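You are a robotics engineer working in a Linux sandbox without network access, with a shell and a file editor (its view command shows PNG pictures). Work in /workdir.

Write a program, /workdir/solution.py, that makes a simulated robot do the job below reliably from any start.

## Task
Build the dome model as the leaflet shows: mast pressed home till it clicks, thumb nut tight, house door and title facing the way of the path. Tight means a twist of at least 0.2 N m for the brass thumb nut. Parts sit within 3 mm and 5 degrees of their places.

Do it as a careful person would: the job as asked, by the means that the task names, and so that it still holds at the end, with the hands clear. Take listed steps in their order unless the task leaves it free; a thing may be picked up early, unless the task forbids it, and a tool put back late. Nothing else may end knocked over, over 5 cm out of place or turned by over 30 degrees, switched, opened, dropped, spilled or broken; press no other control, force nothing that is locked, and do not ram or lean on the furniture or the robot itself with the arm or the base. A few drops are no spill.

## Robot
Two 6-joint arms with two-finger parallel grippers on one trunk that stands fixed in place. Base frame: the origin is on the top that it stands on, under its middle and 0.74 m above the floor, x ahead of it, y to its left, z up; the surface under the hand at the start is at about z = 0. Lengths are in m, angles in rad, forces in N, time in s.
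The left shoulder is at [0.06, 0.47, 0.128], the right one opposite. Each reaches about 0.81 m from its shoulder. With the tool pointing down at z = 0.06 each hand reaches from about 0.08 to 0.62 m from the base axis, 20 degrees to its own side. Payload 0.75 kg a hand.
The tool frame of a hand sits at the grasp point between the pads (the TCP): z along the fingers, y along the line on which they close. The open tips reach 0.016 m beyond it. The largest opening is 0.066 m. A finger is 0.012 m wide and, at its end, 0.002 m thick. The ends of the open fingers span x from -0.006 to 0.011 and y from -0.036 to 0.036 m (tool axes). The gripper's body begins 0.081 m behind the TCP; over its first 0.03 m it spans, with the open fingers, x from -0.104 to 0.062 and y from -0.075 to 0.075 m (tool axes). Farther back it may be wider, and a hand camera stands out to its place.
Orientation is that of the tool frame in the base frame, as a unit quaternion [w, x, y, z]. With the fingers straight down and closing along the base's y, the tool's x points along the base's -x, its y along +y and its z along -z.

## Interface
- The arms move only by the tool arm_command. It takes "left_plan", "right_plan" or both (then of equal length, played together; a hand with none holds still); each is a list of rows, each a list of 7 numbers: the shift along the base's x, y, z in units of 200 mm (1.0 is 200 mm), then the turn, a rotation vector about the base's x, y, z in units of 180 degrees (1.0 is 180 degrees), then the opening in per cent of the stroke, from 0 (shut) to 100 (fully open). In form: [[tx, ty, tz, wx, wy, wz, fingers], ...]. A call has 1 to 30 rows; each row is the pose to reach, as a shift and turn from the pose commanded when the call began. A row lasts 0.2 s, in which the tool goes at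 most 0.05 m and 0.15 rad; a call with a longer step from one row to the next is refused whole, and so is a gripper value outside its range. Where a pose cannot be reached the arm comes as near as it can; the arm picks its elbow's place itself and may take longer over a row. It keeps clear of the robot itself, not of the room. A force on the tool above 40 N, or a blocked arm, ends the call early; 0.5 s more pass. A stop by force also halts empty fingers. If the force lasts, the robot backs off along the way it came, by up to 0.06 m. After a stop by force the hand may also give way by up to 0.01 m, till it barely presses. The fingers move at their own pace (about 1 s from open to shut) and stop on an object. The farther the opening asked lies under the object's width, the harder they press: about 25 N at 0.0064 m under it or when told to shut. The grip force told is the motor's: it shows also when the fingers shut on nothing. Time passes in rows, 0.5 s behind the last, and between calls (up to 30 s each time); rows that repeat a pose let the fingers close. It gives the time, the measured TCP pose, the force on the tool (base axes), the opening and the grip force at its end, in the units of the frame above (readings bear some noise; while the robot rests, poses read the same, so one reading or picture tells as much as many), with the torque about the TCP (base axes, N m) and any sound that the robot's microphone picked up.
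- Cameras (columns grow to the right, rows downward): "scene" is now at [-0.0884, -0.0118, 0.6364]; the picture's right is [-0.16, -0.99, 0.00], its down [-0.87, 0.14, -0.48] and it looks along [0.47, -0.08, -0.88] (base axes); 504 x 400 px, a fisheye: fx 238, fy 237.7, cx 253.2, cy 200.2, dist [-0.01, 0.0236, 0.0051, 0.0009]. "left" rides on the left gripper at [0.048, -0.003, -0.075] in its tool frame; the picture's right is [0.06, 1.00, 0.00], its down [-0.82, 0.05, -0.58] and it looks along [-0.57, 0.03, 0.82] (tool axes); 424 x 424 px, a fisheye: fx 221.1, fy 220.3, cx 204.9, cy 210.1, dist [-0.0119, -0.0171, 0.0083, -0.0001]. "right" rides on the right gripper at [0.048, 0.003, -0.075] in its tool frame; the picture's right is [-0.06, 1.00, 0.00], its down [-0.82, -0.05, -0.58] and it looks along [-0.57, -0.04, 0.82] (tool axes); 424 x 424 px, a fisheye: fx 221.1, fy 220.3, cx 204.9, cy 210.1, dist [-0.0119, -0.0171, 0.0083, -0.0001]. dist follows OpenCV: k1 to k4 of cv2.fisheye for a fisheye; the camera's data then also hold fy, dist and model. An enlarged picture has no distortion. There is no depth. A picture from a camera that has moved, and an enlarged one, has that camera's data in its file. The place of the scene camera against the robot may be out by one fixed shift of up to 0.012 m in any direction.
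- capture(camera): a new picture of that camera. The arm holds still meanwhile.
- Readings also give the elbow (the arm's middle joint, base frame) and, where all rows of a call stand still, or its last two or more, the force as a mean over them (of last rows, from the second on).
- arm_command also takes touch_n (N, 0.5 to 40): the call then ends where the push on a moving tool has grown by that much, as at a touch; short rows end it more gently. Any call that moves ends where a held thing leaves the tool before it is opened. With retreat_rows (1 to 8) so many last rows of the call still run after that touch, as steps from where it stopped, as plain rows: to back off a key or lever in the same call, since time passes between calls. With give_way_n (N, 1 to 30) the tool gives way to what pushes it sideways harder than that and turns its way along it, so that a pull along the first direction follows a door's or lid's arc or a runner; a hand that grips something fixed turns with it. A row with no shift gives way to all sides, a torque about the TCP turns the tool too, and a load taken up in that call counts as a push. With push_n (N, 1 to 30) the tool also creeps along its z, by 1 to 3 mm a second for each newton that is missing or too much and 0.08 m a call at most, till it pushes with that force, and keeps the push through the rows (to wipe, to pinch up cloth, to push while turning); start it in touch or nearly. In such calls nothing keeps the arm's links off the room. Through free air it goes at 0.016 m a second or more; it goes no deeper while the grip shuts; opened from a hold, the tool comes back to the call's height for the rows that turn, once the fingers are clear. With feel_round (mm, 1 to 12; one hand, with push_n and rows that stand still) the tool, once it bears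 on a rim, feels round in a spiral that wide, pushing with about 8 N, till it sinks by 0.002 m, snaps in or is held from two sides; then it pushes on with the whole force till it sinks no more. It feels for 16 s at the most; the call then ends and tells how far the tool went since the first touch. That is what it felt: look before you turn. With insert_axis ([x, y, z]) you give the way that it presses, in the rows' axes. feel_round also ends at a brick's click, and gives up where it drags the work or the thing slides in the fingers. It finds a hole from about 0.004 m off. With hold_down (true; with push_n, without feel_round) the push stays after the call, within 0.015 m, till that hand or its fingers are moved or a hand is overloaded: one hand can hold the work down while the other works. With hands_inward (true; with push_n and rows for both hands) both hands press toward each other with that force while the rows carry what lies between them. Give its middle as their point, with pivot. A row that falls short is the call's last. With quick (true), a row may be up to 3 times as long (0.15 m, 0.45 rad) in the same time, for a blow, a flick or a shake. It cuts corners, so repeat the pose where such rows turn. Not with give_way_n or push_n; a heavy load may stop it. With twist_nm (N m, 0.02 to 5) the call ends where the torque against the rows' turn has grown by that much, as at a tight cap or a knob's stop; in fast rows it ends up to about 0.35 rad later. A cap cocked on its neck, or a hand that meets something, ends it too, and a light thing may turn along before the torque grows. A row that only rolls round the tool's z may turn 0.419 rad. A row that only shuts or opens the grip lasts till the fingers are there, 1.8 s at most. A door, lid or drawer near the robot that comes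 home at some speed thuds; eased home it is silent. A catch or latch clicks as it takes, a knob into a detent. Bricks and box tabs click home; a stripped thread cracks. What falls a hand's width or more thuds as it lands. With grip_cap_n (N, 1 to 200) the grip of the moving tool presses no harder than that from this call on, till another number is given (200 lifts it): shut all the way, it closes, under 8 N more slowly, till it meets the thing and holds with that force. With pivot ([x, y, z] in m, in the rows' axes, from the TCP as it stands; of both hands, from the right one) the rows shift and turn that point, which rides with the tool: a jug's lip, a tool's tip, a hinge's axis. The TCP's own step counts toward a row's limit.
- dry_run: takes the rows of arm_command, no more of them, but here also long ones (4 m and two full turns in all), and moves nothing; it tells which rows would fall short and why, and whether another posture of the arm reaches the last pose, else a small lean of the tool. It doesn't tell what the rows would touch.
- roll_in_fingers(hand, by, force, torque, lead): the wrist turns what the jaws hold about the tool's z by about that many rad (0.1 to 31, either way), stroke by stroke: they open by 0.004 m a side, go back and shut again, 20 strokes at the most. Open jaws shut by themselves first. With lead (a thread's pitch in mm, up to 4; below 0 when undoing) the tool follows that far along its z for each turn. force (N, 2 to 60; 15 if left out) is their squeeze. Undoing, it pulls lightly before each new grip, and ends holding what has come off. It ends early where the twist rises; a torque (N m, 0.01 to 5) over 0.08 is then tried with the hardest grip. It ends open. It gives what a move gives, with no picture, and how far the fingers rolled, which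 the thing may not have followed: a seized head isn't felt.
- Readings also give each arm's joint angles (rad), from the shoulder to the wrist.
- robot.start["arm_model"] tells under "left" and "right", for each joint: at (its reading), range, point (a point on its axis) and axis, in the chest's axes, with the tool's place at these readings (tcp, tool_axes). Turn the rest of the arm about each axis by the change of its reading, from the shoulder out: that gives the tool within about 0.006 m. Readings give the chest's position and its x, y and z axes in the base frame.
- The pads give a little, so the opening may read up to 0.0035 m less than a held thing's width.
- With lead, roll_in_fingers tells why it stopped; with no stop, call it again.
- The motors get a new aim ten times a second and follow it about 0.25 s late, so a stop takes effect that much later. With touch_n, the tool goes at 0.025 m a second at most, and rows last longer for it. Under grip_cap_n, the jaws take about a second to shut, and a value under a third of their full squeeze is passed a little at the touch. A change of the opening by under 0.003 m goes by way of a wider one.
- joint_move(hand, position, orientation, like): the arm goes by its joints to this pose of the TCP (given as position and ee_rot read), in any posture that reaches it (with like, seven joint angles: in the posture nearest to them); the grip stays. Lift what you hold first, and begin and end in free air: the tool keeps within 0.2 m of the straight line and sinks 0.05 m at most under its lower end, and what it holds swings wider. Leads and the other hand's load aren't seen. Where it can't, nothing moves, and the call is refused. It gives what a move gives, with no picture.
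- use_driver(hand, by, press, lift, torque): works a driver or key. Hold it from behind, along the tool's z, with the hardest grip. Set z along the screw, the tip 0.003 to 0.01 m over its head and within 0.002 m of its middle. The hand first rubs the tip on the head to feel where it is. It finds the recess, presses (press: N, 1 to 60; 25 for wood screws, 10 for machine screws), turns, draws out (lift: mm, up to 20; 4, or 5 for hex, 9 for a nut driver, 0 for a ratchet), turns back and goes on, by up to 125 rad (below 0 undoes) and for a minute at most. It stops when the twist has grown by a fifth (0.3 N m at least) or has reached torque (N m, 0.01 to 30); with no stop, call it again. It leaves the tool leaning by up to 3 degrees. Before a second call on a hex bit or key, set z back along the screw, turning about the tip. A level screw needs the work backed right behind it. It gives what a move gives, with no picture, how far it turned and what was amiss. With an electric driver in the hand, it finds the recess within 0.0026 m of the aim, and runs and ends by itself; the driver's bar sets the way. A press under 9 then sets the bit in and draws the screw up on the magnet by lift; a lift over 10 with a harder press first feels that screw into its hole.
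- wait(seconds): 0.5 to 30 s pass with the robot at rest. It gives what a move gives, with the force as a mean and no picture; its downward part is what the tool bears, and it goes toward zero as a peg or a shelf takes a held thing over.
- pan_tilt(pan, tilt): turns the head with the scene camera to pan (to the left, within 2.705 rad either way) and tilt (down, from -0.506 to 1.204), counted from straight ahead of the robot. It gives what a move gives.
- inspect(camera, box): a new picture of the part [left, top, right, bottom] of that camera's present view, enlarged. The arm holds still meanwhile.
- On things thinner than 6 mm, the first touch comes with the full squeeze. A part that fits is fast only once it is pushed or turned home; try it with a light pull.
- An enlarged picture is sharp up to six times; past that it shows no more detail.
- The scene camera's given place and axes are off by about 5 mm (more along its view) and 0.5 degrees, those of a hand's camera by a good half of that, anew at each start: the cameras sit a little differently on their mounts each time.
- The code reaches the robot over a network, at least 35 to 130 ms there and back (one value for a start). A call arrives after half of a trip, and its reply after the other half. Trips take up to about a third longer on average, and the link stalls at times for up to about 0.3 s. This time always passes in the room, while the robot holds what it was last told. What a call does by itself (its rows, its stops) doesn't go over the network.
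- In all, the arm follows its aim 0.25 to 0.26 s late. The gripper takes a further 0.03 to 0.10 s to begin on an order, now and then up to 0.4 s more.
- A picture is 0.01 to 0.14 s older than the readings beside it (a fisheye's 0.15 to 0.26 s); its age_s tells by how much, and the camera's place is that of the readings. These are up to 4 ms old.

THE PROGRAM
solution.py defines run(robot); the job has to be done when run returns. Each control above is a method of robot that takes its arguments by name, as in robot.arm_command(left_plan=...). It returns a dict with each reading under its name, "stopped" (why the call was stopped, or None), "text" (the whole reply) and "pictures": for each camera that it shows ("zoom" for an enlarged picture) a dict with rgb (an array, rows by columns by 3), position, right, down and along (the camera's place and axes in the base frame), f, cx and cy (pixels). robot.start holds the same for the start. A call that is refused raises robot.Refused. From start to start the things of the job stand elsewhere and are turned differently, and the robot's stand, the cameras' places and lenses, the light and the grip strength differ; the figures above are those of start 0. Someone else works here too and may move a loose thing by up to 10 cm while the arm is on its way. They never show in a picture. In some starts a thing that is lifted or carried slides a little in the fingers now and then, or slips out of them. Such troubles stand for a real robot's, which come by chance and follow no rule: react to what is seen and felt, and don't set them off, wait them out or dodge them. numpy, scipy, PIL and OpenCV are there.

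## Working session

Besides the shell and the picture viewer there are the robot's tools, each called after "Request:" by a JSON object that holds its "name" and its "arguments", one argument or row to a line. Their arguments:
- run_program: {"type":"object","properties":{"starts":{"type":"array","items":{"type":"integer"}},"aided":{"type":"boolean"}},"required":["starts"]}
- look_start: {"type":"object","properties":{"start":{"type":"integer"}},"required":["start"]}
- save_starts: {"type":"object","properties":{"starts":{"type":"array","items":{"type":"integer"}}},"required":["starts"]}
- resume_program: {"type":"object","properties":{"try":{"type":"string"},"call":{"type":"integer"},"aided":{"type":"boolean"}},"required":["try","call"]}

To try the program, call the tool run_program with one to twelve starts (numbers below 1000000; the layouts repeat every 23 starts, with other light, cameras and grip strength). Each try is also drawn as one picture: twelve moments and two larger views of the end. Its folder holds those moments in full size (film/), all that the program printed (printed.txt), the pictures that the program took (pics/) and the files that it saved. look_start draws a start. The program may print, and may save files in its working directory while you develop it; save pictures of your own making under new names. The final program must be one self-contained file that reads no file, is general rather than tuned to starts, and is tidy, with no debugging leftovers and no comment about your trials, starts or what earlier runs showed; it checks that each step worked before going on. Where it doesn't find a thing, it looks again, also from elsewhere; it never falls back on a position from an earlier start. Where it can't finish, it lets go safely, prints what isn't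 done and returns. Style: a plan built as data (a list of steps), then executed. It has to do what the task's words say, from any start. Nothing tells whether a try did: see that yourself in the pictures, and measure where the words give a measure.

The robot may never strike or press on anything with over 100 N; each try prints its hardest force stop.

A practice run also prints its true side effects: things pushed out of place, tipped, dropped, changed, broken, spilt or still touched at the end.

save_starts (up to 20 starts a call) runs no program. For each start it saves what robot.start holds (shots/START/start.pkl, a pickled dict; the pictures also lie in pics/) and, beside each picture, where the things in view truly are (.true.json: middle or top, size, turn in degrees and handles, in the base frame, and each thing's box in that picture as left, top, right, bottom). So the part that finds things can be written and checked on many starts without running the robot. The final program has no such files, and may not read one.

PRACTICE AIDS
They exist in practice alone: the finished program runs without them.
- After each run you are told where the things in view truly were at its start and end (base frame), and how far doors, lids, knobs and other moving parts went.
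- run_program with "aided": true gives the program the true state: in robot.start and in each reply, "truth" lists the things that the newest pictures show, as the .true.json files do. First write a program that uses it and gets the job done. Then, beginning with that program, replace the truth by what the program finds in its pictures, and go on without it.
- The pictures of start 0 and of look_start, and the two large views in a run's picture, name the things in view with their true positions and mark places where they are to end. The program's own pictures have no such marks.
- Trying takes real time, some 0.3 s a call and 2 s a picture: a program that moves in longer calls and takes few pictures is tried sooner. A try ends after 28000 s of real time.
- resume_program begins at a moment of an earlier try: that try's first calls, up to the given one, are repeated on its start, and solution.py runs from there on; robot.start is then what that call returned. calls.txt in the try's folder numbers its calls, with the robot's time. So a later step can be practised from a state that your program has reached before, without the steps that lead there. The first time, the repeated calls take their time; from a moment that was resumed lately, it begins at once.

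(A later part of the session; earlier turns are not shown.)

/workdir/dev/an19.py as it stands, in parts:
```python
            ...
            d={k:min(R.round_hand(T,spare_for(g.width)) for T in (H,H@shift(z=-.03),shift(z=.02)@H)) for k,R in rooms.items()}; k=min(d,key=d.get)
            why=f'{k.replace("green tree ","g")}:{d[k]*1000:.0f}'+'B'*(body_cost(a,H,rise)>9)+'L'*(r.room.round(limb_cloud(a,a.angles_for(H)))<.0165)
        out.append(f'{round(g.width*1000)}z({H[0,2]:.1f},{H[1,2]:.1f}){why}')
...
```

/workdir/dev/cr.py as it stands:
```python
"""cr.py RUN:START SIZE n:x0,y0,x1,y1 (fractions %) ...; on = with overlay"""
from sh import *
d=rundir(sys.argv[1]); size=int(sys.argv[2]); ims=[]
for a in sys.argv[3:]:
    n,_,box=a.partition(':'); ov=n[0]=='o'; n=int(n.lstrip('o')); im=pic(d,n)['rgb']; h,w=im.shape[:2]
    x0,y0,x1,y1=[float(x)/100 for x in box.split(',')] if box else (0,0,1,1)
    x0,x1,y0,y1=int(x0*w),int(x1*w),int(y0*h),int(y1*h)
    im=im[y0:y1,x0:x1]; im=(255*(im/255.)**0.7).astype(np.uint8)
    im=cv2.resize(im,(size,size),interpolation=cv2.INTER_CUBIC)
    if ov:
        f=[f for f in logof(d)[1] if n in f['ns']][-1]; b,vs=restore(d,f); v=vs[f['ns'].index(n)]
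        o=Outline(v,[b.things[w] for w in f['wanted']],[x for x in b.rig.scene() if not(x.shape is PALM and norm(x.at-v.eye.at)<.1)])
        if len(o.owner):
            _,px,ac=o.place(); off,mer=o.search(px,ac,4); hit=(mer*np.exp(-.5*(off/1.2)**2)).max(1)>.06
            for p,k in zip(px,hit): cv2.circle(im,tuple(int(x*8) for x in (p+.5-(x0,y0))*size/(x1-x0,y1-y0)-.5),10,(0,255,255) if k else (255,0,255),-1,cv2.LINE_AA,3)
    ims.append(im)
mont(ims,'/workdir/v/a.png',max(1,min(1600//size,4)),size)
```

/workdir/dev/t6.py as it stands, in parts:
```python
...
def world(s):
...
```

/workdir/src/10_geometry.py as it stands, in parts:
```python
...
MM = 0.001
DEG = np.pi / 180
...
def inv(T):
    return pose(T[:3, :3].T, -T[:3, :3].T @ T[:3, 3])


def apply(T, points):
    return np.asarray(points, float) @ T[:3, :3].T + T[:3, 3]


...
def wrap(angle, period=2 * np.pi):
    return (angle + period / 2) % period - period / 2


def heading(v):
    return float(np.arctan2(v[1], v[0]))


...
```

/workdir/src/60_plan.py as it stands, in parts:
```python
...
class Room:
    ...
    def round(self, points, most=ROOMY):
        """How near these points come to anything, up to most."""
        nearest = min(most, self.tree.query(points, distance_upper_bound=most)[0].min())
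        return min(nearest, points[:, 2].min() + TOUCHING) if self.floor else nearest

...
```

View /workdir/v/a.png

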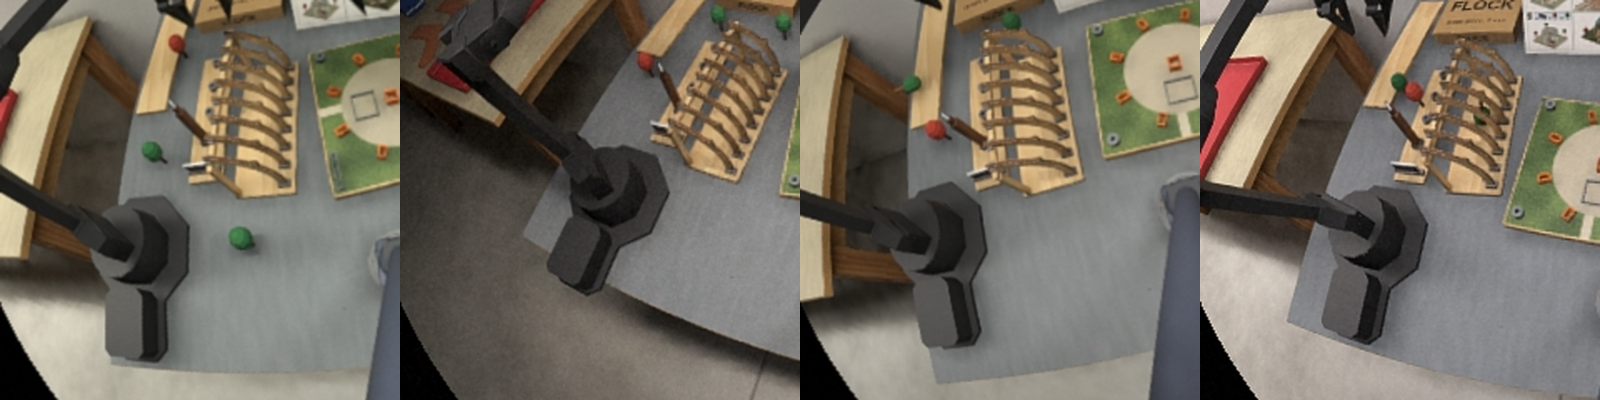

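```bash
cd /workdir/dev && sed -i "s/'B'\*(body_cost(a,H,rise)>9)/'B'*int(body_cost(a,H,rise)>9)/;s/'L'\*(r.room/'L'*int(r.room/" an19.py && python3 an19.py title 0 4 22
```

```text
start 0 [ 0.2   0.34  0.03] -90
4z(0.0,0.0)rack:-6 4z(0.0,0.0)rack:2 4z(-0.0,0.2)rack:-7 4z(-0.0,0.2)rack:-6 4z(0.0,-0.2)rack:7 4z(0.0,-0.2)board:10 4z(-0.0,0.3)rack:-7 4z(-0.0,0.3)rack:-7 4z(0.0,-0.3)holder:10B 4z(0.0,-0.3)stand:9B 4z(-0.0,0.5)rack:-7 4z(-0.0,0.5)rack:-8 4z(0.0,-0.5)g1:1B 4z(0.0,-0.5)stand:-1B 4z(-0.0,0.7)rack:-7 4z(-0.0,0.7)rack:-7 4z(0.0,-0.7)g1:-6B 4z(0.0,-0.7)g1:-6B 60z(0.0,0.0)rack:-7 60z(0.0,0.0)rack:-5 60z(0.2,0.0)rack:-7 60z(0.2,0.0)rack:-7 60z(-0.2,-0.0)rack:-6 60z(-0.2,-0.0)rack:-6 60z(0.3,0.0)rack:-6B 60z(0.3,0.0)rack:-7B 60z(-0.3,-0.0)rack:-7 60z(-0.3,-0.0)rack:-7 60z(0.5,0.0)rack:-7B 60z(0.5,0.0)rack:-6B 60z(-0.5,-0.0)rack:-6 60z(-0.5,-0.0)rack:-7 60z(0.7,0.0)stand:-7B 60z(0.7,0.0)rack:-7B 60z(-0.7,-0.0)rack:-7 60z(-0.7,-0.0)rack:-6
start 4 [ 0.21  0.42  0.03] -89
4z(0.0,0.0)rack:-6B 4z(0.0,0.0)rack:1B 4z(-0.0,0.2)rack:-7B 4z(-0.0,0.2)rack:-5B 4z(0.0,-0.2)stand:3B 4z(0.0,-0.2)stand:3B 4z(-0.0,0.3)rack:-7B 4z(-0.0,0.3)rack:-6B 4z(0.0,-0.3)stand:2B 4z(0.0,-0.3)stand:4B 4z(-0.0,0.5)rack:-7 4z(-0.0,0.5)rack:-8 4z(0.0,-0.5)stand:2B 4z(0.0,-0.5)stand:3B 4z(-0.0,0.7)rack:-7 4z(-0.0,0.7)rack:-8 4z(0.0,-0.7)stand:-3B 4z(0.0,-0.7)stand:-5B 60z(0.0,0.0)rack:-8B 60z(0.0,0.0)rack:-6 60z(0.2,0.0)rack:-7B 60z(0.2,0.0)rack:-8B 60z(-0.2,-0.0)J5 60z(-0.2,-0.0)rack:-7 60z(0.3,0.0)J 60z(0.3,0.0)J 60z(-0.3,-0.0)J5 60z(-0.3,-0.0)rack:-8 60z(0.5,0.0)J2 60z(0.5,0.0)J2 60z(-0.5,-0.0)J5 60z(-0.5,-0.0)rack:-7 60z(0.7,0.0)J2 60z(0.7,0.0)J2 60z(-0.7,-0.0)J5 60z(-0.7,-0.0)rack:-7
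start 22 [ 0.15  0.34  0.03] -90
4z(0.0,0.0)rack:-6 4z(0.0,0.0)stand:1B 4z(-0.0,0.2)rack:-8 4z(-0.0,0.2)rack:-6B 4z(0.0,-0.2)rack:7B 4z(0.0,-0.2)stand:-5B 4z(-0.0,0.3)rack:-7 4z(-0.0,0.3)rack:-6B 4z(0.0,-0.3)J 4z(0.0,-0.3)J 4z(-0.0,0.5)rack:-7 4z(-0.0,0.5)rack:-8 4z(0.0,-0.5)J 4z(0.0,-0.5)J 4z(-0.0,0.7)rack:-7 4z(-0.0,0.7)J5 4z(0.0,-0.7)J2 4z(0.0,-0.7)J2 60z(0.0,0.0)rack:-6B 60z(0.0,0.0)rack:-5B 60z(0.2,0.0)rack:-6B 60z(0.2,0.0)rack:-7B 60z(-0.2,-0.0)rack:-6B 60z(-0.2,-0.0)rack:-6 60z(0.3,0.0)stand:-7B 60z(0.3,0.0)rack:-7B 60z(-0.3,-0.0)rack:-7 60z(-0.3,-0.0)rack:-7 60z(0.5,0.0)stand:-7B 60z(0.5,0.0)rack:-6B 60z(-0.5,-0.0)rack:-7 60z(-0.5,-0.0)rack:-7 60z(0.7,0.0)stand:-7B 60z(0.7,0.0)rack:-7B 60z(-0.7,-0.0)rack:-7 60z(-0.7,-0.0)rack:-7
```

```bash
cd /workdir && sed -n '/def rack_faces/,/^    return/p;/def finger_faces/,/^    return/p' src/25_parts.py; cd dev; python3 - <<'E'
from t6 import *
for s in range(23):
    b=world(s); t=b.things['title']; loc=apply(inv(b.things['rack'].world),t.middle)/MM; sh=apply(inv(t.world),b.rig.arms[0].link.shoulder)/MM
    print(s,loc[:2].round(),round(wrap(heading(t.world[:,0])-heading(b.things['rack'].world[:,0]))/DEG),'shoulder in title',sh[:2].round(),end=' | ' if s%2==0 else '\n')
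E
python3 cr.py 024:11 500 398 399 402 403
```

```text
def rack_faces():
    """The origin is in the middle of the row of pockets for the ribs' feet; their heads lie toward -x."""
    faces = put(slab(112.6, 273.5, -8, 0, 1, "pine"), -39) + put(slab(10, 272, 108.5, 118, 0.8, "pine"), -83.3)
    for y in (-130.3, 130.3):
        faces += put(block(10, 10, 0, 108.5, "pine"), -83.3, y)
    for y in RACK_ROW:
        faces += put(pocket(14.9, 6.6, 3.25, 10, 1.2, 3, "grey"), 0, y)
        for side in (-5.7, 5.7):
            faces += put(block(9.9, 4.1, 118, 123.75, "grey"), -83.3, y + side)
    return faces
def finger_faces(side):
    return loft([[(x0, side * y0, z), (x1, side * y0, z), (x1, side * y1, z), (x0, side * y1, z)]
0 [-158.  -82.] 2 shoulder in title [-135. -140.] | 1 [-203.  -95.] -13 shoulder in title [ -79. -131.]
2 [-164. -123.] 4 shoulder in title [-150. -127.] | 3 [-157. -131.] 2 shoulder in title [-101. -177.]
4 [-157.  -87.] 2 shoulder in title [ -48. -151.] | 5 [-174. -107.] -5 shoulder in title [ -85. -190.]
6 [-154.  -49.] 4 shoulder in title [ -93. -194.] | 7 [-156. -119.] 8 shoulder in title [-101. -178.]
8 [-180. -100.] -3 shoulder in title [ -35. -140.] | 9 [-171.  -98.] -5 shoulder in title [ -85. -190.]
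10 [-156.  -96.] 5 shoulder in title [-108. -220.] | 11 [-184.  -41.] -9 shoulder in title [-157. -234.]
12 [-149. -154.] 4 shoulder in title [-135. -190.] | 13 [-155. -149.] 4 shoulder in title [-131. -197.]
14 [-148. -204.] 3 shoulder in title [-110. -130.] | 15 [-172.  -33.] 6 shoulder in title [ -97. -201.]
16 [-155.  -91.] 3 shoulder in title [ -99. -209.] | 17 [-195. -109.] 1 shoulder in title [ -47. -176.]
18 [-156. -105.] 10 shoulder in title [ -84. -181.] | 19 [-163.  -99.] 3 shoulder in title [-103. -209.]
20 [-173.  -58.] -6 shoulder in title [-121. -249.] | 21 [-170. -120.] 0 shoulder in title [-135. -140.]
22 [-158.  -79.] -1 shoulder in title [-135.  -90.] | Traceback (most recent call last):
  File "/workdir/dev/cr.py", line 5, in <module>
    n,_,box=a.partition(':'); ov=n[0]=='o'; n=int(n.lstrip('o')); im=pic(d,n)['rgb']; h,w=im.shape[:2]
                                                                     ~~~^^^^^
  File "/workdir/dev/sh.py", line 12, in pic
    f=picfiles(d)[n]; p=json.load(open(f[:-4]+'.json')); p['rgb']=np.array(Image.open(f).convert('RGB')); return p
      ~~~~~~~~~~~^^^
KeyError: 398
```

View /workdir/v/a.png

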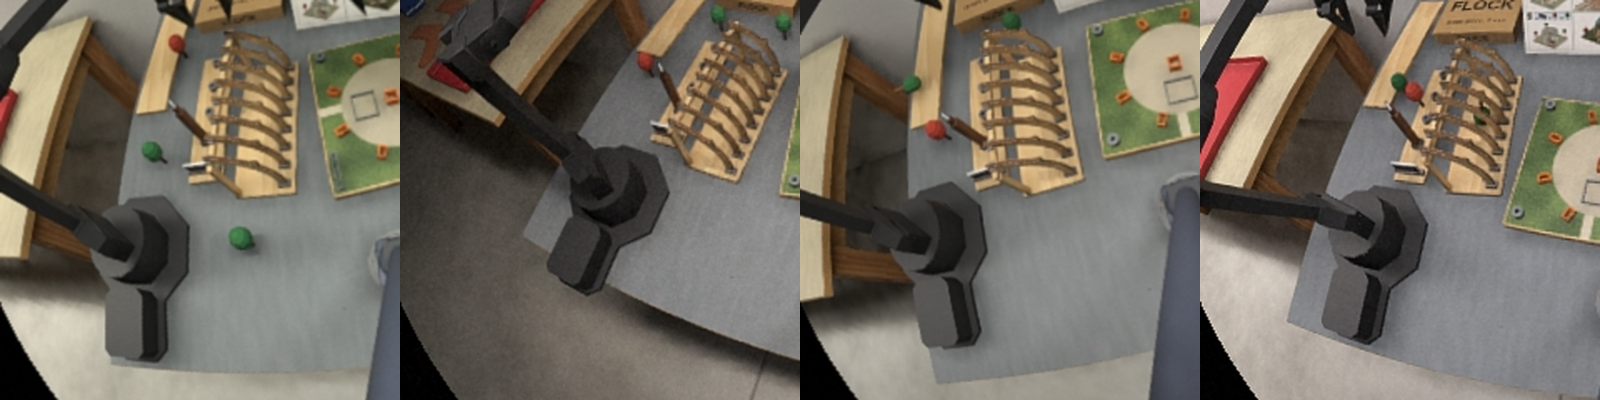

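```bash
cd /workdir; wc -l src/*.py; ls dev; ls | head -80
```

```text
  120 src/10_geometry.py
   91 src/20_shapes.py
  123 src/25_parts.py
   88 src/27_kinds.py
  255 src/30_fit.py
  118 src/35_find.py
   79 src/40_kinematics.py
  237 src/45_arm.py
  233 src/50_rig.py
  255 src/60_plan.py
  322 src/70_work.py
   30 src/80_steps.py
 1951 total
an1.py
an10.py
an11.py
an12.py
an13.py
an14.py
an15.py
an16.py
an17.py
an18.py
an19.py
an2.py
an3.py
an4.py
an5.py
an6.py
an7.py
an8.py
an9.py
base0.py
base1.py
base2.py
c_board.py
c_board2.py
c_finger.py
c_finger2.py
c_finger3.py
c_nut.py
c_parts.py
c_parts2.py
c_rack.py
cr.py
debug.py
e1.py
e10.py
e11.py
e2.py
e3.py
e4.py
e5.py
e6.py
e7.py
e8.py
e9.py
ed.py
kit.py
mk.sh
mont.py
old_handover.py.txt
ortho.py
p7.sh
res.py
selfcol.pkl
sh.py
state.py
t1.py
t10.py
t2.py
t3.py
t4.py
t5.py
t6.py
t7.py
t8.py
t9.py
tr.py
__pycache__
dev
pics
runs
shots
solution.py
src
start0
v
```

```bash
cd /workdir; cat src/0*.py src/10_geometry.py src/25_parts.py src/27_kinds.py
```

```text
import collections
import contextlib
import functools
import itertools
import operator
import re

import cv2
import numpy as np
from scipy.linalg import block_diag
from scipy.spatial import cKDTree
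from scipy.spatial.transform import Rotation

MM = 0.001
DEG = np.pi / 180
X, Y, UP = np.eye(3)
FIRST = operator.itemgetter(0)


# ---------------------------------------------------------------- geometry

def rot(vector):
    return cv2.Rodrigues(np.asarray(vector, float))[0]


def rotvec(R):
    return Rotation.from_matrix(R[:3, :3]).as_rotvec()


def squared_up(axes):
    """The rotation whose columns are nearest to these three axes."""
    u, _, v = np.linalg.svd(np.array(axes, float).T)
    return u @ v


def cross(a, b):
    return np.array([a[1] * b[2] - a[2] * b[1], a[2] * b[0] - a[0] * b[2], a[0] * b[1] - a[1] * b[0]])


def pose(R=None, t=(0, 0, 0)):
    T = np.eye(4)
    T[:3, 3] = t
    if R is not None:
        T[:3, :3] = R[:3, :3]
    return T


def shift(x=0.0, y=0.0, z=0.0):
    return pose(None, (x, y, z))


def turn_x(angle):
    return pose(rot((angle, 0, 0)))


def turn_y(angle):
    return pose(rot((0, angle, 0)))


def turn_z(angle):
    return pose(rot((0, 0, angle)))


def inv(T):
    return pose(T[:3, :3].T, -T[:3, :3].T @ T[:3, 3])


def apply(T, points):
    return np.asarray(points, float) @ T[:3, :3].T + T[:3, 3]


def nudge(six):
    """The pose of a shift (first three numbers) and a rotation vector (last three)."""
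    return pose(rot(six[3:]), six[:3])


def six_of(T):
    return np.r_[T[:3, 3], rotvec(T)]


def norm(v):
    return float(np.linalg.norm(v))


def unit(v):
    v = np.asarray(v, float)
    return v / np.maximum(np.linalg.norm(v, axis=-1, keepdims=True), 1e-12)


def wrap(angle, period=2 * np.pi):
    return (angle + period / 2) % period - period / 2


def heading(v):
    return float(np.arctan2(v[1], v[0]))


def angle_between(a, b):
    return float(np.arctan2(norm(cross(a, b)), np.dot(a, b)))


def swing(a, b):
    """The smallest rotation that takes direction a to direction b."""
    return rot(unit(cross(a, b)) * angle_between(a, b))


def spread(xy, z, tilt, yaw):
    """The covariance of a pose in its own axes, from standard deviations in mm and degrees."""
    return np.diag([xy * MM, xy * MM, z * MM, tilt * DEG, tilt * DEG, yaw * DEG]) ** 2


def spread_about(T, cov):
    """The covariance of a body's pose in its own axes, from that of a frame which is at T on the body."""
    R = T[:3, :3]
    carry = np.block([[R, np.cross(T[:3, 3], R.T).T], [np.zeros((3, 3)), R]])
    return carry @ cov @ carry.T


def ball(centre, radius):
    return centre + radius * np.vstack([np.eye(3), -np.eye(3)])


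RIB_RADIUS, RIB_ANGLES = 105.0, 22.5 + 45.0 * np.arange(8)
HOUSE_AT, TITLE_AT = (0.0, -50.0), (108.0, -120.0)
RED_TREE_AT, GREEN_TREES_AT = (-126.0, -111.0), ((-126.0, 111.0), (126.0, 111.0))
RACK_ROW, HOLDER_TITLE_AT = 34.0 * (np.arange(8) - 3.5), (0.0, -60.0)


def board_faces():
    """The origin is in the middle of the lawn; the path runs toward -y."""
    faces = slab(300.8, 270.7, -18, 0, 1.5, "pine")
    faces += [(rectangle(293.5, 263.3, 0.02), "lawn"), (circle(91.3, 0.06, 64), "sand")]
    faces += put([(rectangle(17, 51.7, 0.04), "sand")], -8.1, -105.85)
    for angle in RIB_ANGLES:
        faces += put(put(pocket(14.8, 6.8, 3.55, 12, 1.2, 3, "orange"), RIB_RADIUS), yaw=angle)
    faces += pocket(14.6, 14.6, 4.05, 16, 1.3, 3, "orange")
    faces += put(pocket(45, 37, 3.2, 6, 1.1, 2.5, "grey"), *HOUSE_AT)
    faces += put(pocket(61.2, 5, 3.05, 7.5, 1.0, 2.5, "grey"), *TITLE_AT)
    for place in (RED_TREE_AT, *GREEN_TREES_AT):
        faces += put(tube(10, 4.1, 0, 13, "grey", 24, "dark"), *place)
    return faces


def rack_faces():
    """The origin is in the middle of the row of pockets for the ribs' feet; their heads lie toward -x."""
    faces = put(slab(112.6, 273.5, -8, 0, 1, "pine"), -39) + put(slab(10, 272, 108.5, 118, 0.8, "pine"), -83.3)
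    for y in (-130.3, 130.3):
        faces += put(block(10, 10, 0, 108.5, "pine"), -83.3, y)
    for y in RACK_ROW:
        faces += put(pocket(14.9, 6.6, 3.25, 10, 1.2, 3, "grey"), 0, y)
        for side in (-5.7, 5.7):
            faces += put(block(9.9, 4.1, 118, 123.75, "grey"), -83.3, y + side)
    return faces


def holder_faces():
    """The origin is under the mast."""
    faces = put(slab(72, 280, -8, 0, 1, "pine"), 0, 60) + pocket(14.8, 14.8, 3.27, 15, 1.2, 3, "grey")
    faces += put(pocket(61.3, 5.2, 3.2, 9, 1, 2.5, "grey"), *HOLDER_TITLE_AT)
    for y in (60, 120, 180):
        faces += put(tube(9.85, 4.3, 0, 12, "grey", 24, "dark"), 0, y)
    return faces


def house_faces():
    """The door is in the wall toward -y."""
    gables = [np.array([(x, -18, 32), (x, 18, 32), (x, 0, 46)]) for x in (-22, 22)]
    faces = block(44, 36, 0, 32, "yellow") + loft(gables, "roof")
    return faces + put(block(9, 1, 7.1, 24.2, "dark"), -9, -18) + put(block(11, 1, 15.1, 24.2, "dark"), 9, -18)


def mast_faces():
    stud = loft([circle(3, 128, 16), circle(3, 150, 16), circle(2, 151, 16)], "steel")
    return block(14, 14, 0, 112.8, "walnut") + block(9, 9, 112.8, 128, "walnut")[1:] + stud


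def hub_faces():
    def tooth(slot, z):
        sin, cos = np.sin(22.5 * DEG), np.cos(22.5 * DEG)
        (x0, y0), (x1, y1) = ((r * cos + slot * sin, r * sin - slot * cos) for r in (12.45, 27.6))
        return np.array([(x0, y0, z), (x1, y1, z), (28, 0, z), (x1, -y1, z), (x0, -y0, z)])

    faces = loft([circle(28, 0), circle(28, 5)], "orange") + pocket(10, 10, 5, 18.5, 0.01, 1, "orange")
    for k in range(8):
        faces += put(loft([tooth(3.4, 5), tooth(3.4, 14.8), tooth(4.6, 18.5)], "orange")[1:], yaw=45 * k)
    return faces


def rib_faces():
    """The origin is under the foot; x points out of the dome."""
    outer = [(7, 0), (7, 22), (5, 41), (1, 56), (-4.45, 69), (-13.4, 84.8), (-26.7, 100.4), (-41, 112.4), (-56, 121),
             (-72, 127.3), (-90, 131.1)]
    inner = [(-7, 0), (-7.3, 22), (-8.8, 38), (-12.5, 52), (-17.1, 63), (-23.9, 75), (-37, 91), (-49, 100.7),
             (-62, 108.4), (-74.5, 113.5), (-74.5, 118)]
    ledge, chin = (-13.4, 100.4), (-90, 118)
    pieces = [[inner[i], outer[i], outer[i + 1], inner[i + 1]] for i in range(10)]
    pieces += [[outer[5], ledge, outer[6]], [inner[10], outer[10], chin]]
    rim = outer[:6] + [ledge] + outer[6:] + [chin] + inner[::-1]
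    faces = [([(x, y, z) for x, z in piece], "ply") for piece in pieces for y in (-3, 3)]
    return faces + loft([[(x, y, z) for x, z in rim] for y in (-3, 3)], "burnt", capped=False)


def nut_faces():
    """A knurled head on a narrow boss."""
    profile = ((3.1, 0), (7, 0), (7, 5), (14, 5), (14, 15), (3.1, 15), (3.1, 0))
    return loft([circle(r, z, 24) for r, z in profile], ["brass", "knurl", "brass", "knurl", "brass", "dark"], capped=False)


def title_faces():
    """The print is on the face toward -y."""
    sheet = [(x, -2.03, z) for x, z in ((-28, 11), (28, 11), (28, 33), (-28, 33))]
    return block(60, 4, 0, 34, "white") + [(sheet, "navy")]


def tree_faces(paint):
    trunk = loft([circle(3, 0, 16), circle(3.8, 1, 16), circle(3.8, 33, 16)], "burnt")
    crown = ((7, 33), (16, 38), (18, 44.3), (18, 58.3), (14, 69), (5, 76))
    return trunk + loft([circle(r, z, 9) for r, z in crown], paint)


# Cuts through a finger, in the tool's axes: z, least x, greatest x, inner y, outer y (y from the pad outward).
FINGER_CUTS = np.array([(-80, -20.5, 23.5, 7, 24), (-62, -23.8, 29.7, 7, 22), (-54, -25.7, 31.9, 6.6, 21.5),
                        (-47, -23.5, 25.9, 5.9, 22), (-43, -22.2, 21.8, 5.5, 23.1), (-33, -18.8, 18.1, 4.8, 23),
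                        (16, -2, 8, 0.3, 1.7)])


def finger_faces(side):
    return loft([[(x0, side * y0, z), (x1, side * y0, z), (x1, side * y1, z), (x0, side * y1, z)]
                 for z, x0, x1, y0, y1 in FINGER_CUTS], "black")


def palm_faces():
    """The rail of the fingers, the two cameras and the wrist, in the tool's axes."""
    boxes = ((-36, 26, 152, -108, -80), (26, 62, 24, -100, -70), (-113, -30, 44, -145, -90), (-35, 35, 64, -235, -108))
    return [face for x0, x1, depth, low, high in boxes for face in put(block(x1 - x0, depth, low, high, "black"), (x0 + x1) / 2)]


def stand_faces(shoulders):
    """The robot's post and the feet of its arms."""
    faces = loft([circle(r, z, 12) for r, z in ((52, 0), (52, 20), (24, 25), (24, 560))], "black")
    for x, y, _ in shoulders:
        faces += put(loft([circle(r, z, 12) for r, z in ((90, 0), (90, 75), (65, 80), (65, 160))], "black"), x / MM, y / MM)
    return faces


class Kind:
    """What is known of one kind of thing, in its own axes and in mm.

    keys: the paints to search for. ups: the directions that may point up when it lies at rest, the steadiest
    first. turns: how often it looks the same in one turn about z; flips: whether it does so
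    upside down. pinches: the ways to hold it, best first, each a point, the closing direction and the width.
    marks: the points that must meet their places as it goes in, to within play; entry: how far above its seat that
    begins; drive: how much of that is left to be pressed or screwed.
    """

    def __init__(self, faces, keys, ups=(UP,), turns=1, flips=False, pinches=(), marks=((0, 0, 0),), play=0.7,
                 entry=0, drive=0):
        self.shape, self.keys, self.turns = Shape(faces), keys, turns
        points = self.shape.points
        low, high = points.min(0), points.max(0)
        self.middle = (low + high) / 2
        self.radius = np.linalg.norm(points - self.middle, axis=1).max()
        self.rests = [self._resting(up) for up in ups]
        self.height = max(apply(rest, points)[:, 2].max() for rest in self.rests)
        sides = [np.eye(4)] + [shift(z=high[2]) @ turn_x(np.pi)] * flips
        self.likes = [turn_z(2 * np.pi * k / turns) @ side for k in range(turns) for side in sides]
        self.pinches = [(np.array(point) * MM, unit(axis), width * MM) for point, axis, width in pinches]
        self.marks, self.play, self.entry, self.drive = np.array(marks) * MM, play * MM, entry * MM, drive * MM

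    def _resting(self, up):
        """The pose in which it lies on the level z = 0 with its middle over the origin."""
        T = turn_x(np.pi) if up[2] == -1 else pose(swing(up, UP))
        return shift(*-apply(T, self.middle)[:2], -apply(T, self.shape.points)[:, 2].min()) @ T

    def yaws(self, rest, step):
        """Turns about the upright, that many degrees apart, in which it looks different as it lies thus."""
        if self is LEAFLET:
            return np.arange(-24, 25, 4) * DEG
        return np.arange(0, 360 / (self.turns if abs(rest[2, 2]) > 0.99 else 1) - 1, step) * DEG

    def misfit(self, T):
        """The shift of its middle and the turn, likenesses apart, that it shows at this pose against the origin."""
        tilts = [angle_between((T @ like)[:3, 2], UP) for like in self.likes]
        turns = [norm(rotvec(T @ like)) for like in self.likes]
        return apply(T, self.middle) - self.middle, min(tilts if self.turns > 8 else turns)


def leaflet_faces():
    return loft([apply(turn_y(32 * DEG), rectangle(1, 426, z)) for z in np.linspace(0, 302, 11)], "white")


BOARD = Kind(board_faces(), ["lawn", "sand"])
RACK = Kind(rack_faces(), ["pine", "burnt"])
HOLDER = Kind(holder_faces(), ["pine", "walnut"])
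LEAFLET = Kind(leaflet_faces(), ["white"])
HOUSE = Kind(house_faces(), ["roof", "yellow"], (UP, X, -X, Y, -Y),
             pinches=[((0, 0, 21), X, 44), ((0, 0, 21), Y, 36)], marks=rectangle(44, 36, 0), entry=6)
MAST = Kind(mast_faces(), ["walnut"], (X, UP), 4, pinches=[((0, 0, z), X, 14) for z in (95, 65, 35)], entry=16, drive=3.5)
HUB = Kind(hub_faces(), ["orange"], (UP, -UP), 4, pinches=[((0, 0, 10), X, 56), ((0, 0, 10), X + Y, 56)], entry=38)
RIB = Kind(rib_faces(), ["ply"], (Y, -Y),
           pinches=[((x, 0, z), Y, 6) for x, z in ((-21, 90), (-41, 104), (-8, 60), (-62, 116), (0, 35))]
           + [((-2, 0, 39), (1, 0, 0.16), 14), ((-46, 0, 106.5), (0.63, 0, 0.78), 14)],
           marks=[(0, 0, 0), (-82, 0, 118)], entry=13.5)
DISC = Kind(tube(26, 3.45, 0, 8, "white", bore="dark"), ["white"], turns=12, flips=True,
            pinches=[((0, 0, 4), X, 52)], entry=19.5)
NUT = Kind(nut_faces(), ["brass"], (UP, -UP, X), 12, pinches=[((0, 0, 9.5), X, 28)], entry=13, drive=6.5)
RING = Kind(tube(90, 80, 0, 10, "teal", 64), ["teal"], turns=16, flips=True,
            pinches=[((85, 0, 5), X, 10)], marks=circle(85, 0, 4), play=1.5, entry=10)
TITLE = Kind(title_faces(), ["white", "navy"], (UP, Y, -Y),
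             pinches=[((0, 0, 24), Y, 4), ((0, 0, 20), X, 60)], marks=[(-30, 0, 0), (30, 0, 0)], entry=8)
RED_TREE, GREEN_TREE = (Kind(tree_faces(paint), [paint], (X, UP, -UP), 9, pinches=[((0, 0, 51), Y, 35)], entry=13, drive=5)
                        for paint in ("red", "green"))


def patch(xs, y, zs):
    return np.array([(x, y, z) for x in xs for z in zs]) * MM


def door_shows(door, wall):
    """1 for a yellow wall with dark openings, -1 for a plain yellow wall, 0 for anything else."""
    door, wall = np.median(door[:, 2]), np.median(wall[:, 2])
    return int(wall > 0.6) * (int(door < 0.45 * wall) - int(door > 0.8 * wall))


def print_shows(ground, letters):
    """1 for bright letters on a blue ground, else 0."""
    return int(np.median(ground[:, 2]) < -0.15 and np.percentile(letters[:, 0], 90) > np.median(ground[:, 0]) + 0.5)


FRONTS = {HOUSE: (patch((-11, -9, -7, 6, 9, 12), -18.6, (17, 19.5, 22)), patch((-18, -1, 18), -18.6, range(12, 29, 4)), door_shows),
          TITLE: (patch(range(-24, 25, 6), -2.1, (14, 20, 31)), patch(range(-20, 21), -2.1, (24, 26)), print_shows)}cat: 'src/0*.py': No such file or directory
```

```bash
cd /workdir; cat src/40_kinematics.py src/45_arm.py
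```

```text
# ---------------------------------------------------------------- the arms

JOINTS = [0, 1, 3, 4, 5, 6]


def angle_about(axis, a, b):
    """The turn about the axis that takes direction a nearest to direction b."""
    return np.arctan2(np.cross(a, b) @ axis, (a * b).sum(-1) - (a @ axis) * (b @ axis))


def turns_about(axis, angles):
    K, angles = np.cross(np.eye(3), axis), np.asarray(angles)[..., None, None]
    return np.eye(3) + np.sin(angles) * K + (1 - np.cos(angles)) * (K @ K)


def gap_between(here, there):
    """The shift and the turn from one pose to another, in base axes."""
    return np.r_[there[:3, 3] - here[:3, 3], rotvec(there[:3, :3] @ here[:3, :3].T)]


def moved_by(T, six):
    return pose(rot(six[3:]) @ T[:3, :3], T[:3, 3] + six[:3])


def tool_reading(reply, side):
    w, x, y, z = reply[side + "_ee_rot"]
    return pose(Rotation.from_quat([x, y, z, w]).as_matrix(), reply[side + "_position"])


def camera_reading(picture):
    return pose(squared_up([picture["right"], picture["down"], picture["along"]]), picture["position"])


class Linkage:
    """The kinematics of one arm, in the base frame."""

    def __init__(self, model, chest):
        self.limits = np.array(model["range"])[JOINTS]
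        self.points, self.axes = np.array(model["point"])[JOINTS] + chest, unit(np.array(model["axis"])[JOINTS])
        self.tool = pose(squared_up(model["tool_axes"]), np.array(model["tcp"]) + chest)
        tool, self.points, axes = self.frames(-np.array(model["at"])[JOINTS])
        # With all joints at zero the arm stands upright in one plane; this takes the rounding out of the model.
        self.points[:, 1], self.points[2:, 0] = self.points[1, 1], self.points[2, 0]
        self.axes, self.tool = np.round(axes), pose(np.round(tool), (*self.points[2, :2], tool[2, 3]))
        self.shoulder = self.points[1]
        self.wrist = apply(inv(self.tool), self.points[4])

    def frames(self, q):
        """The tool's pose, and each joint's point and axis."""
        R, t, points, axes = np.eye(3), np.zeros(3), np.empty((6, 3)), np.empty((6, 3))
        for i, (point, axis) in enumerate(zip(self.points, self.axes)):
            points[i], axes[i] = R @ point + t, R @ axis
            R = R @ rot(axis * q[i])
            t = points[i] - R @ point
        return pose(R, t) @ self.tool, points, axes

    def forward(self, q):
        return self.frames(q)[0]

    def jacobian(self, q):
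        T, points, axes = self.frames(q)
        return T, np.c_[np.cross(axes, T[:3, 3] - points), axes].T

    def inverse(self, goals):
        """The joint angles, elbow up and wrist bent down, for one pose or an array of them; NaN where too far."""
        axes, upper, lower = self.axes, self.points[2] - self.shoulder, self.points[4] - self.points[2]
        span = goals[..., :3, :3] @ self.wrist + goals[..., :3, 3] - self.shoulder
        bend = ((span ** 2).sum(-1) - upper @ upper - lower @ lower) / (2 * norm(upper) * norm(lower))
        waist = angle_about(axes[0], cross(axes[1], UP), span)
        elbow = np.arccos(np.where(np.abs(bend) < 1, bend, np.nan)) - angle_about(axes[2], upper, lower)
        R = turns_about(axes[0], -waist)
        shoulder = angle_about(axes[1], upper + turns_about(axes[2], elbow) @ lower, (R @ span[..., None])[..., 0])
        rest = turns_about(axes[2], -elbow) @ turns_about(axes[1], -shoulder) @ R @ goals[..., :3, :3] @ self.tool[:3, :3].T
        pitch = np.arccos(np.clip(rest @ axes[5] @ axes[5], -1, 1))
        roll = angle_about(axes[3], turns_about(axes[4], pitch) @ axes[5], rest @ axes[5])
        spin = angle_about(axes[5], axes[4], turns_about(axes[4], -pitch) @ turns_about(axes[3], -roll) @ rest @ axes[4])
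        return np.stack([waist, shoulder, elbow, roll, pitch, spin], -1)


STROKE = 66 * MM
PAD = np.array([2.8, 0, 11]) * MM
FINGERS, PALM = {side: Shape(finger_faces(side)) for side in (1, -1)}, Shape(palm_faces())
ROW_UNITS = np.array([0.2, 0.2, 0.2, np.pi, np.pi, np.pi])
PLAY = spread(0.8, 0.5, 0.3, 0.15)
SLACK = np.array([0, 16, 15, 0, 6, 0]) * 1e-3
RUN_UP = (0, 0.25, 0.5, 0.7, 0.84, 0.94, 1)


class Trouble(Exception):
    """A step went wrong in a way that looking again and trying afresh may mend."""


class Camera:
    def __init__(self, rig, name, hand=None):
        picture = rig.robot.start["pictures"][name]
        self.rig, self.name, self.eye = rig, name, Body(name + " camera", T=camera_reading(picture))
        if hand:
            self.eye.T, self.eye.parent = inv(tool_reading(rig.robot.start, name)) @ self.eye.T, hand
        self.lens = View(picture, self.eye)

    def whole(self):
        return View(self.rig.call("capture", camera=self.name)["pictures"][self.name], self.eye)

    def close_up(self, points):
        """An enlarged picture of these points, or None if they are out of view."""
        pixels, size = self.lens.pixels(points), self.lens.size
        middle = (pixels.min(0) + pixels.max(0)) / 2
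        if not self.lens.inside(middle, 10):
            return None
        half = np.clip(np.ptp(pixels, axis=0).max() / 2, size[0] / 12, 130)
        middle = np.clip(middle, half, size - half)
        box = [int(x) for x in (*(middle - half), *(middle + half))]
        return View(self.rig.call("inspect", camera=self.name, box=box)["pictures"]["zoom"], self.eye)


class Arm:
    """One arm: where its hand truly is, and how to bring it to a pose in spite of soft, sticky joints.

    The true pose differs from the reading by a shift of the base, an offset in each joint and some play in the
    hand. These fifteen errors are learnt from the pictures.
    """

    def __init__(self, rig, side):
        start = rig.robot.start
        self.rig, self.side = rig, side
        self.link = Linkage(start["arm_model"][side], np.array(start["chest position"]))
        self.hand = Body(side + " hand", PALM)
        self.fingers = {s: Body("finger", shape, parent=self.hand) for s, shape in FINGERS.items()}
        self.camera = Camera(rig, side, self.hand)
        self.errors = np.zeros(15)
        self.cov = block_diag(np.diag([10, 10, 3]) ** 2 * MM ** 2, np.diag([1.5, 1, 1, 3, 2, 3]) ** 2 * DEG ** 2, PLAY)
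        self.opening, self.held, self.grasp = STROKE, None, None
        self.aimed, self.adrift = tool_reading(start, side), True
        self.read(start)

    def read(self, reply):
        """Takes the readings; the tool's position is told more finely than the joints, so it refines them."""
        q = np.array(reply[self.side + "_joint angles"])[JOINTS]
        T, J = self.link.jacobian(q)
        miss = reply[self.side + "_position"] - T[:3, 3]
        self.q = q + J[:3].T @ np.linalg.solve(J[:3] @ J[:3].T + 0.01 * np.eye(3), miss)
        self.gap = reply[self.side + "_finger_gap"]
        self.hand.T = self.pose_at(self.q)
        for side, finger in self.fingers.items():
            finger.T = shift(0, side * self.gap / 2)

    def pose_at(self, q):
        return shift(*self.errors[:3]) @ self.link.forward(q + self.errors[3:9]) @ nudge(self.errors[9:])

    def angles_for(self, T):
        """The joint readings at which the hand is truly at this pose, or at each of these."""
        return self.link.inverse(shift(*-self.errors[:3]) @ T @ inv(nudge(self.errors[9:]))) - self.errors[3:9]

    def _slopes(self):
        T, J = self.link.jacobian(self.q + self.errors[3:9])
        return np.c_[block_diag(T[:3, :3].T, T[:3, :3].T) @ np.c_[np.eye(6, 3), J], np.eye(6)]

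    def doubt(self):
        slopes = self._slopes()
        return slopes @ self.cov @ slopes.T

    def learn(self, left):
        """Takes in the hand's pose as a fit has set it; left is the covariance that the fit leaves."""
        seen, before = self.hand.T, self.doubt()
        gain = self.cov @ self._slopes().T @ np.linalg.inv(before)
        self.errors += gain @ six_of(inv(self.pose_at(self.q)) @ seen)
        self.errors[9:] = six_of(nudge(self.errors[9:]) @ inv(self.pose_at(self.q)) @ seen)
        self.cov -= gain @ (before - left) @ gain.T
        self.cov[9:, 9:] += 0.3 * PLAY

    def forget_play(self):
        self.errors[9:] = 0
        self.cov = block_diag(self.cov[:9, :9] + np.diag([0.3 * MM] * 3 + [0.05 * DEG] * 6) ** 2, PLAY)
        self.hand.T = self.pose_at(self.q)

    def rows(self, shifts):
        return {self.side + "_plan": [[*(six / ROW_UNITS).tolist(), 100 * self.opening / STROKE] for six in shifts]}

    def send(self, shifts, strict=True):
        """One call with a row for each of these shifts and turns, which count from the present aim."""
        reply = self.rig.call("arm_command", **self.rows(shifts))
        short = "out of reach" in reply["text"]
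        self.aimed, self.adrift = moved_by(self.aimed, shifts[-1]), self.adrift or short or bool(reply["stopped"])
        if reply["stopped"] or short and strict:
            raise Trouble(f"the {self.side} arm was stopped: {reply['stopped'] or 'out of reach'}")
        return reply

    def barred(self, poses):
        """Asks the robot which of these poses it would refuse, coming to them in turn from well in front."""
        ends = self.angles_for(np.array(poses))
        corners, shifts = [self.q, np.r_[ends[0, 0], 0.2, 1.2, 0, 1.6, ends[0, 5]], ends[0]], [np.zeros(6)]
        for q in [*np.linspace(*corners[:2], 9)[1:], *np.linspace(*corners[1:], 5)[1:-1], *ends]:
            six = gap_between(self.aimed, self.link.forward(q))
            turns = [six[3:] + 2 * np.pi * k * unit(six[3:]) for k in (-1, 0, 1)]
            shifts.append(np.r_[six[:3], min(turns, key=lambda turn: norm(turn - shifts[-1][3:]))])
        short = re.search(r"fall short: row ([\d, ]+)", self.rig.call("dry_run", **self.rows(shifts[1:]))["text"])
        short = [int(row) for row in short[1].split(",")] if short else []
        return [row in short for row in range(len(shifts) - len(poses), len(shifts))]

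    def anchor(self):
        """Sends the arm to where it is, so that its aim is known."""
        self.aimed, self.adrift = self.link.forward(self.q), False
        x, y, z, w = Rotation.from_matrix(self.aimed[:3, :3]).as_quat().tolist()
        self.rig.call("joint_move", hand=self.side, position=self.aimed[:3, 3].tolist(), orientation=[w, x, y, z],
                      like=np.insert(self.q, 2, 0).tolist())

    def roll(self, angle, sink=0.0):
        """Turns the last joint alone, while the hand sinks by so much; returns the twist that it reads at the end."""
        calls = int(abs(angle) / 3) + 1
        for _ in range(calls):
            shares = np.linspace(0, 1 / calls, int(abs(angle) / calls / 0.4) + 2)[1:, None]
            rows = shares * np.r_[self.aim(-sink * UP)[:3], angle * self.aimed[:3, 2]]
            reply = self.send([*rows, *rows[-1:].repeat(4, 0)])
        return float(reply[self.side + "_moment"][2])

    def follow(self, path, rest=0):
        """Moves through these joint angles, then rests for some rows; each leg makes up for what the last missed."""
        poses = [self.link.forward(q) for q in [self.q, *path]]
        cuts = sorted({0, len(path), *range(len(path) - 3, 3, -10)})
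        for first, last in zip(cuts, cuts[1:]):
            leg = poses[max(first, 1):last + 1] + poses[-1:] * rest * (last == len(path))
            self.send([gap_between(self.link.forward(self.q), T) for T in leg], strict=False)
            miss = gap_between(self.link.forward(self.q), poses[last])
            trace("   leg", miss / U)
            if norm(miss[:3]) > 0.045 or norm(miss[3:]) > 0.14:
                raise Trouble(f"the {self.side} arm fell short")

    def sweep(self, corners, stride=0.035, turn=0.12):
        """Joint angles along straight lines through these, near enough to each other to be rows."""
        path = []
        for q0, q1 in zip(corners, corners[1:]):
            poses = [self.link.forward(q) for q in np.linspace(q0, q1, 7)]
            gaps = 6 * np.linalg.norm([gap_between(a, b).reshape(2, 3) for a, b in zip(poses, poses[1:])], axis=2)
            path += list(np.linspace(q0, q1, int((gaps / (stride, turn)).max()) + 2)[1:])
        return path

    def move(self, goal, stride=0.012, rest=0):
        """Goes to the pose along a straight line."""
        gap = gap_between(self.hand.T, goal)
        count = int(max(norm(gap[:3]) / stride, norm(gap[3:]) / 0.06)) + 1
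        path = self.angles_for(np.array([moved_by(self.hand.T, gap * (i + 1) / count) for i in range(count)]))
        if not (path[:, 2].min() > 0.29 and np.abs(np.diff([self.q, *path], axis=0)).max() < 0.6):
            raise Trouble(f"the {self.side} arm cannot reach along a straight line")
        self.follow(path, rest)

    def rates(self, by, turn=(0, 0, 0)):
        """The changes of the joints for a small true shift and turn of the hand."""
        J = self.link.jacobian(self.q + self.errors[3:9])[1]
        return J.T @ np.linalg.solve(J @ J.T + 2e-5 * np.eye(6), np.r_[by, turn])

    def aim(self, by, turn=(0, 0, 0)):
        """The row for a small true shift and turn; the joints follow a row with no turn in it most evenly."""
        return self.link.jacobian(self.q)[1] @ self.rates(by, turn) * np.repeat([1, norm(turn) > 0], 3)

    def slide(self, by):
        count = int(norm(by) / 0.006) + 1
        self.send(np.linspace(0, self.aim(by), count + 1)[1:])

    def withdraw(self, by, came):
        """Moves by so much after it came in that direction; first the joints that reverse take up their slack."""
        slack = self.link.jacobian(self.q)[1] @ (SLACK * (np.sign(self.rates(by)) - np.sign(self.rates(came))) / 2)
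        self.send(slack + np.linspace(0, 1, int(norm(by) / 0.006) + 3)[:, None] ** 1.5 * self.aim(by))

    def misses(self, goal, points, way):
        """From these points of the hand to where the goal puts them: how far along the way, and each one's rest."""
        misses = apply(goal, points) - apply(self.hand.T, points)
        return misses.mean(0) @ way, misses - np.outer(misses @ way, way)

    def line_up(self, goal, points, way, within, turn_within=1.2 * DEG):
        """Brings these points of the hand onto their lines along the way, at about the goal.

        Friction holds each joint back by the same amount whenever it comes from the same side. So the hand takes
        the same short run-up again and again, each time aimed by what it missed before.
        """
        travel = self.rates(way * 20 * MM)[:3]
        travel = np.where(travel < -2e-3, -1, 1) * np.maximum(np.abs(travel), (0.022, 0, 0.028))
        _, joints, axes = self.link.frames(self.q)
        run_up = np.r_[travel @ np.cross(axes[:3], joints[4] - joints[:3]), 0, 0, 0]
        for attempt in range(9):
            (ahead, aside), turn = self.misses(goal, points, way), gap_between(self.hand.T, goal)[3:]
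            ease, worst = 1 + max(0, attempt - 2) / 5, np.linalg.norm(aside, axis=1).max()
            askew = norm(turn) > turn_within * ease or np.linalg.norm(aside - aside.mean(0), axis=1).max() > 0.7 * within * ease
            trace("   line", round(ahead / MM, 1), aside.ravel() / MM, turn / DEG, "T" * bool(askew))
            if attempt and worst < within * ease and not askew:
                return
            turn *= askew and (attempt > 0 or norm(turn) > 2 * DEG)
            by = aside.mean(0) + (ahead - 3 * MM * (attempt == 0)) * way - cross(turn, self.hand.T[:3, :3] @ np.mean(points, 0))
            top = self.aim(by, turn) - run_up
            self.send([*np.linspace(0, top, int(norm(top[:3]) / 0.01) + 2)[1:], *(top + share * run_up for share in RUN_UP)])

    def creep(self, goal, points, way, beyond=0.0):
        """Goes along the way in small steps to the goal, or so far beyond, unless it is held up; returns what lacks."""
        (ahead, aside), lead = self.misses(goal, points, way), 0.0
        while lead < 4.5 * MM and ahead + beyond > 0.8 * MM:
            step = min(3 * MM, ahead + beyond)
            self.slide(step * way + np.clip(0.5 * aside.mean(0), -0.12 * step, 0.12 * step))
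            before, (ahead, aside) = ahead, self.misses(goal, points, way)
            lead = max(0.0, 0.8 * lead + max(step, 1.5 * MM) - (before - ahead))
            trace("   creep", round(ahead / MM, 1), aside.ravel() / MM, round(lead / MM, 1), self.rig.robot.last[self.side + "_wrist_force"])
        return ahead

    def grip(self, part, grasp):
        self.open_to(0)
        self.grasp = grasp
        trace("shut", part.name, round(self.gap / MM, 1), [0])
        if self.has_lost_hold() or self.gap > grasp.width + 2.5 * MM:
            raise Trouble(f"the fingers have missed the {part.name}")

    def has_lost_hold(self):
        return self.gap < max(MM, 0.9 * self.grasp.width - 4 * MM)

    def open_to(self, gap):
        self.opening = float(np.clip(gap, 0, STROKE))
        self.send([np.zeros(6)] * 3)
```

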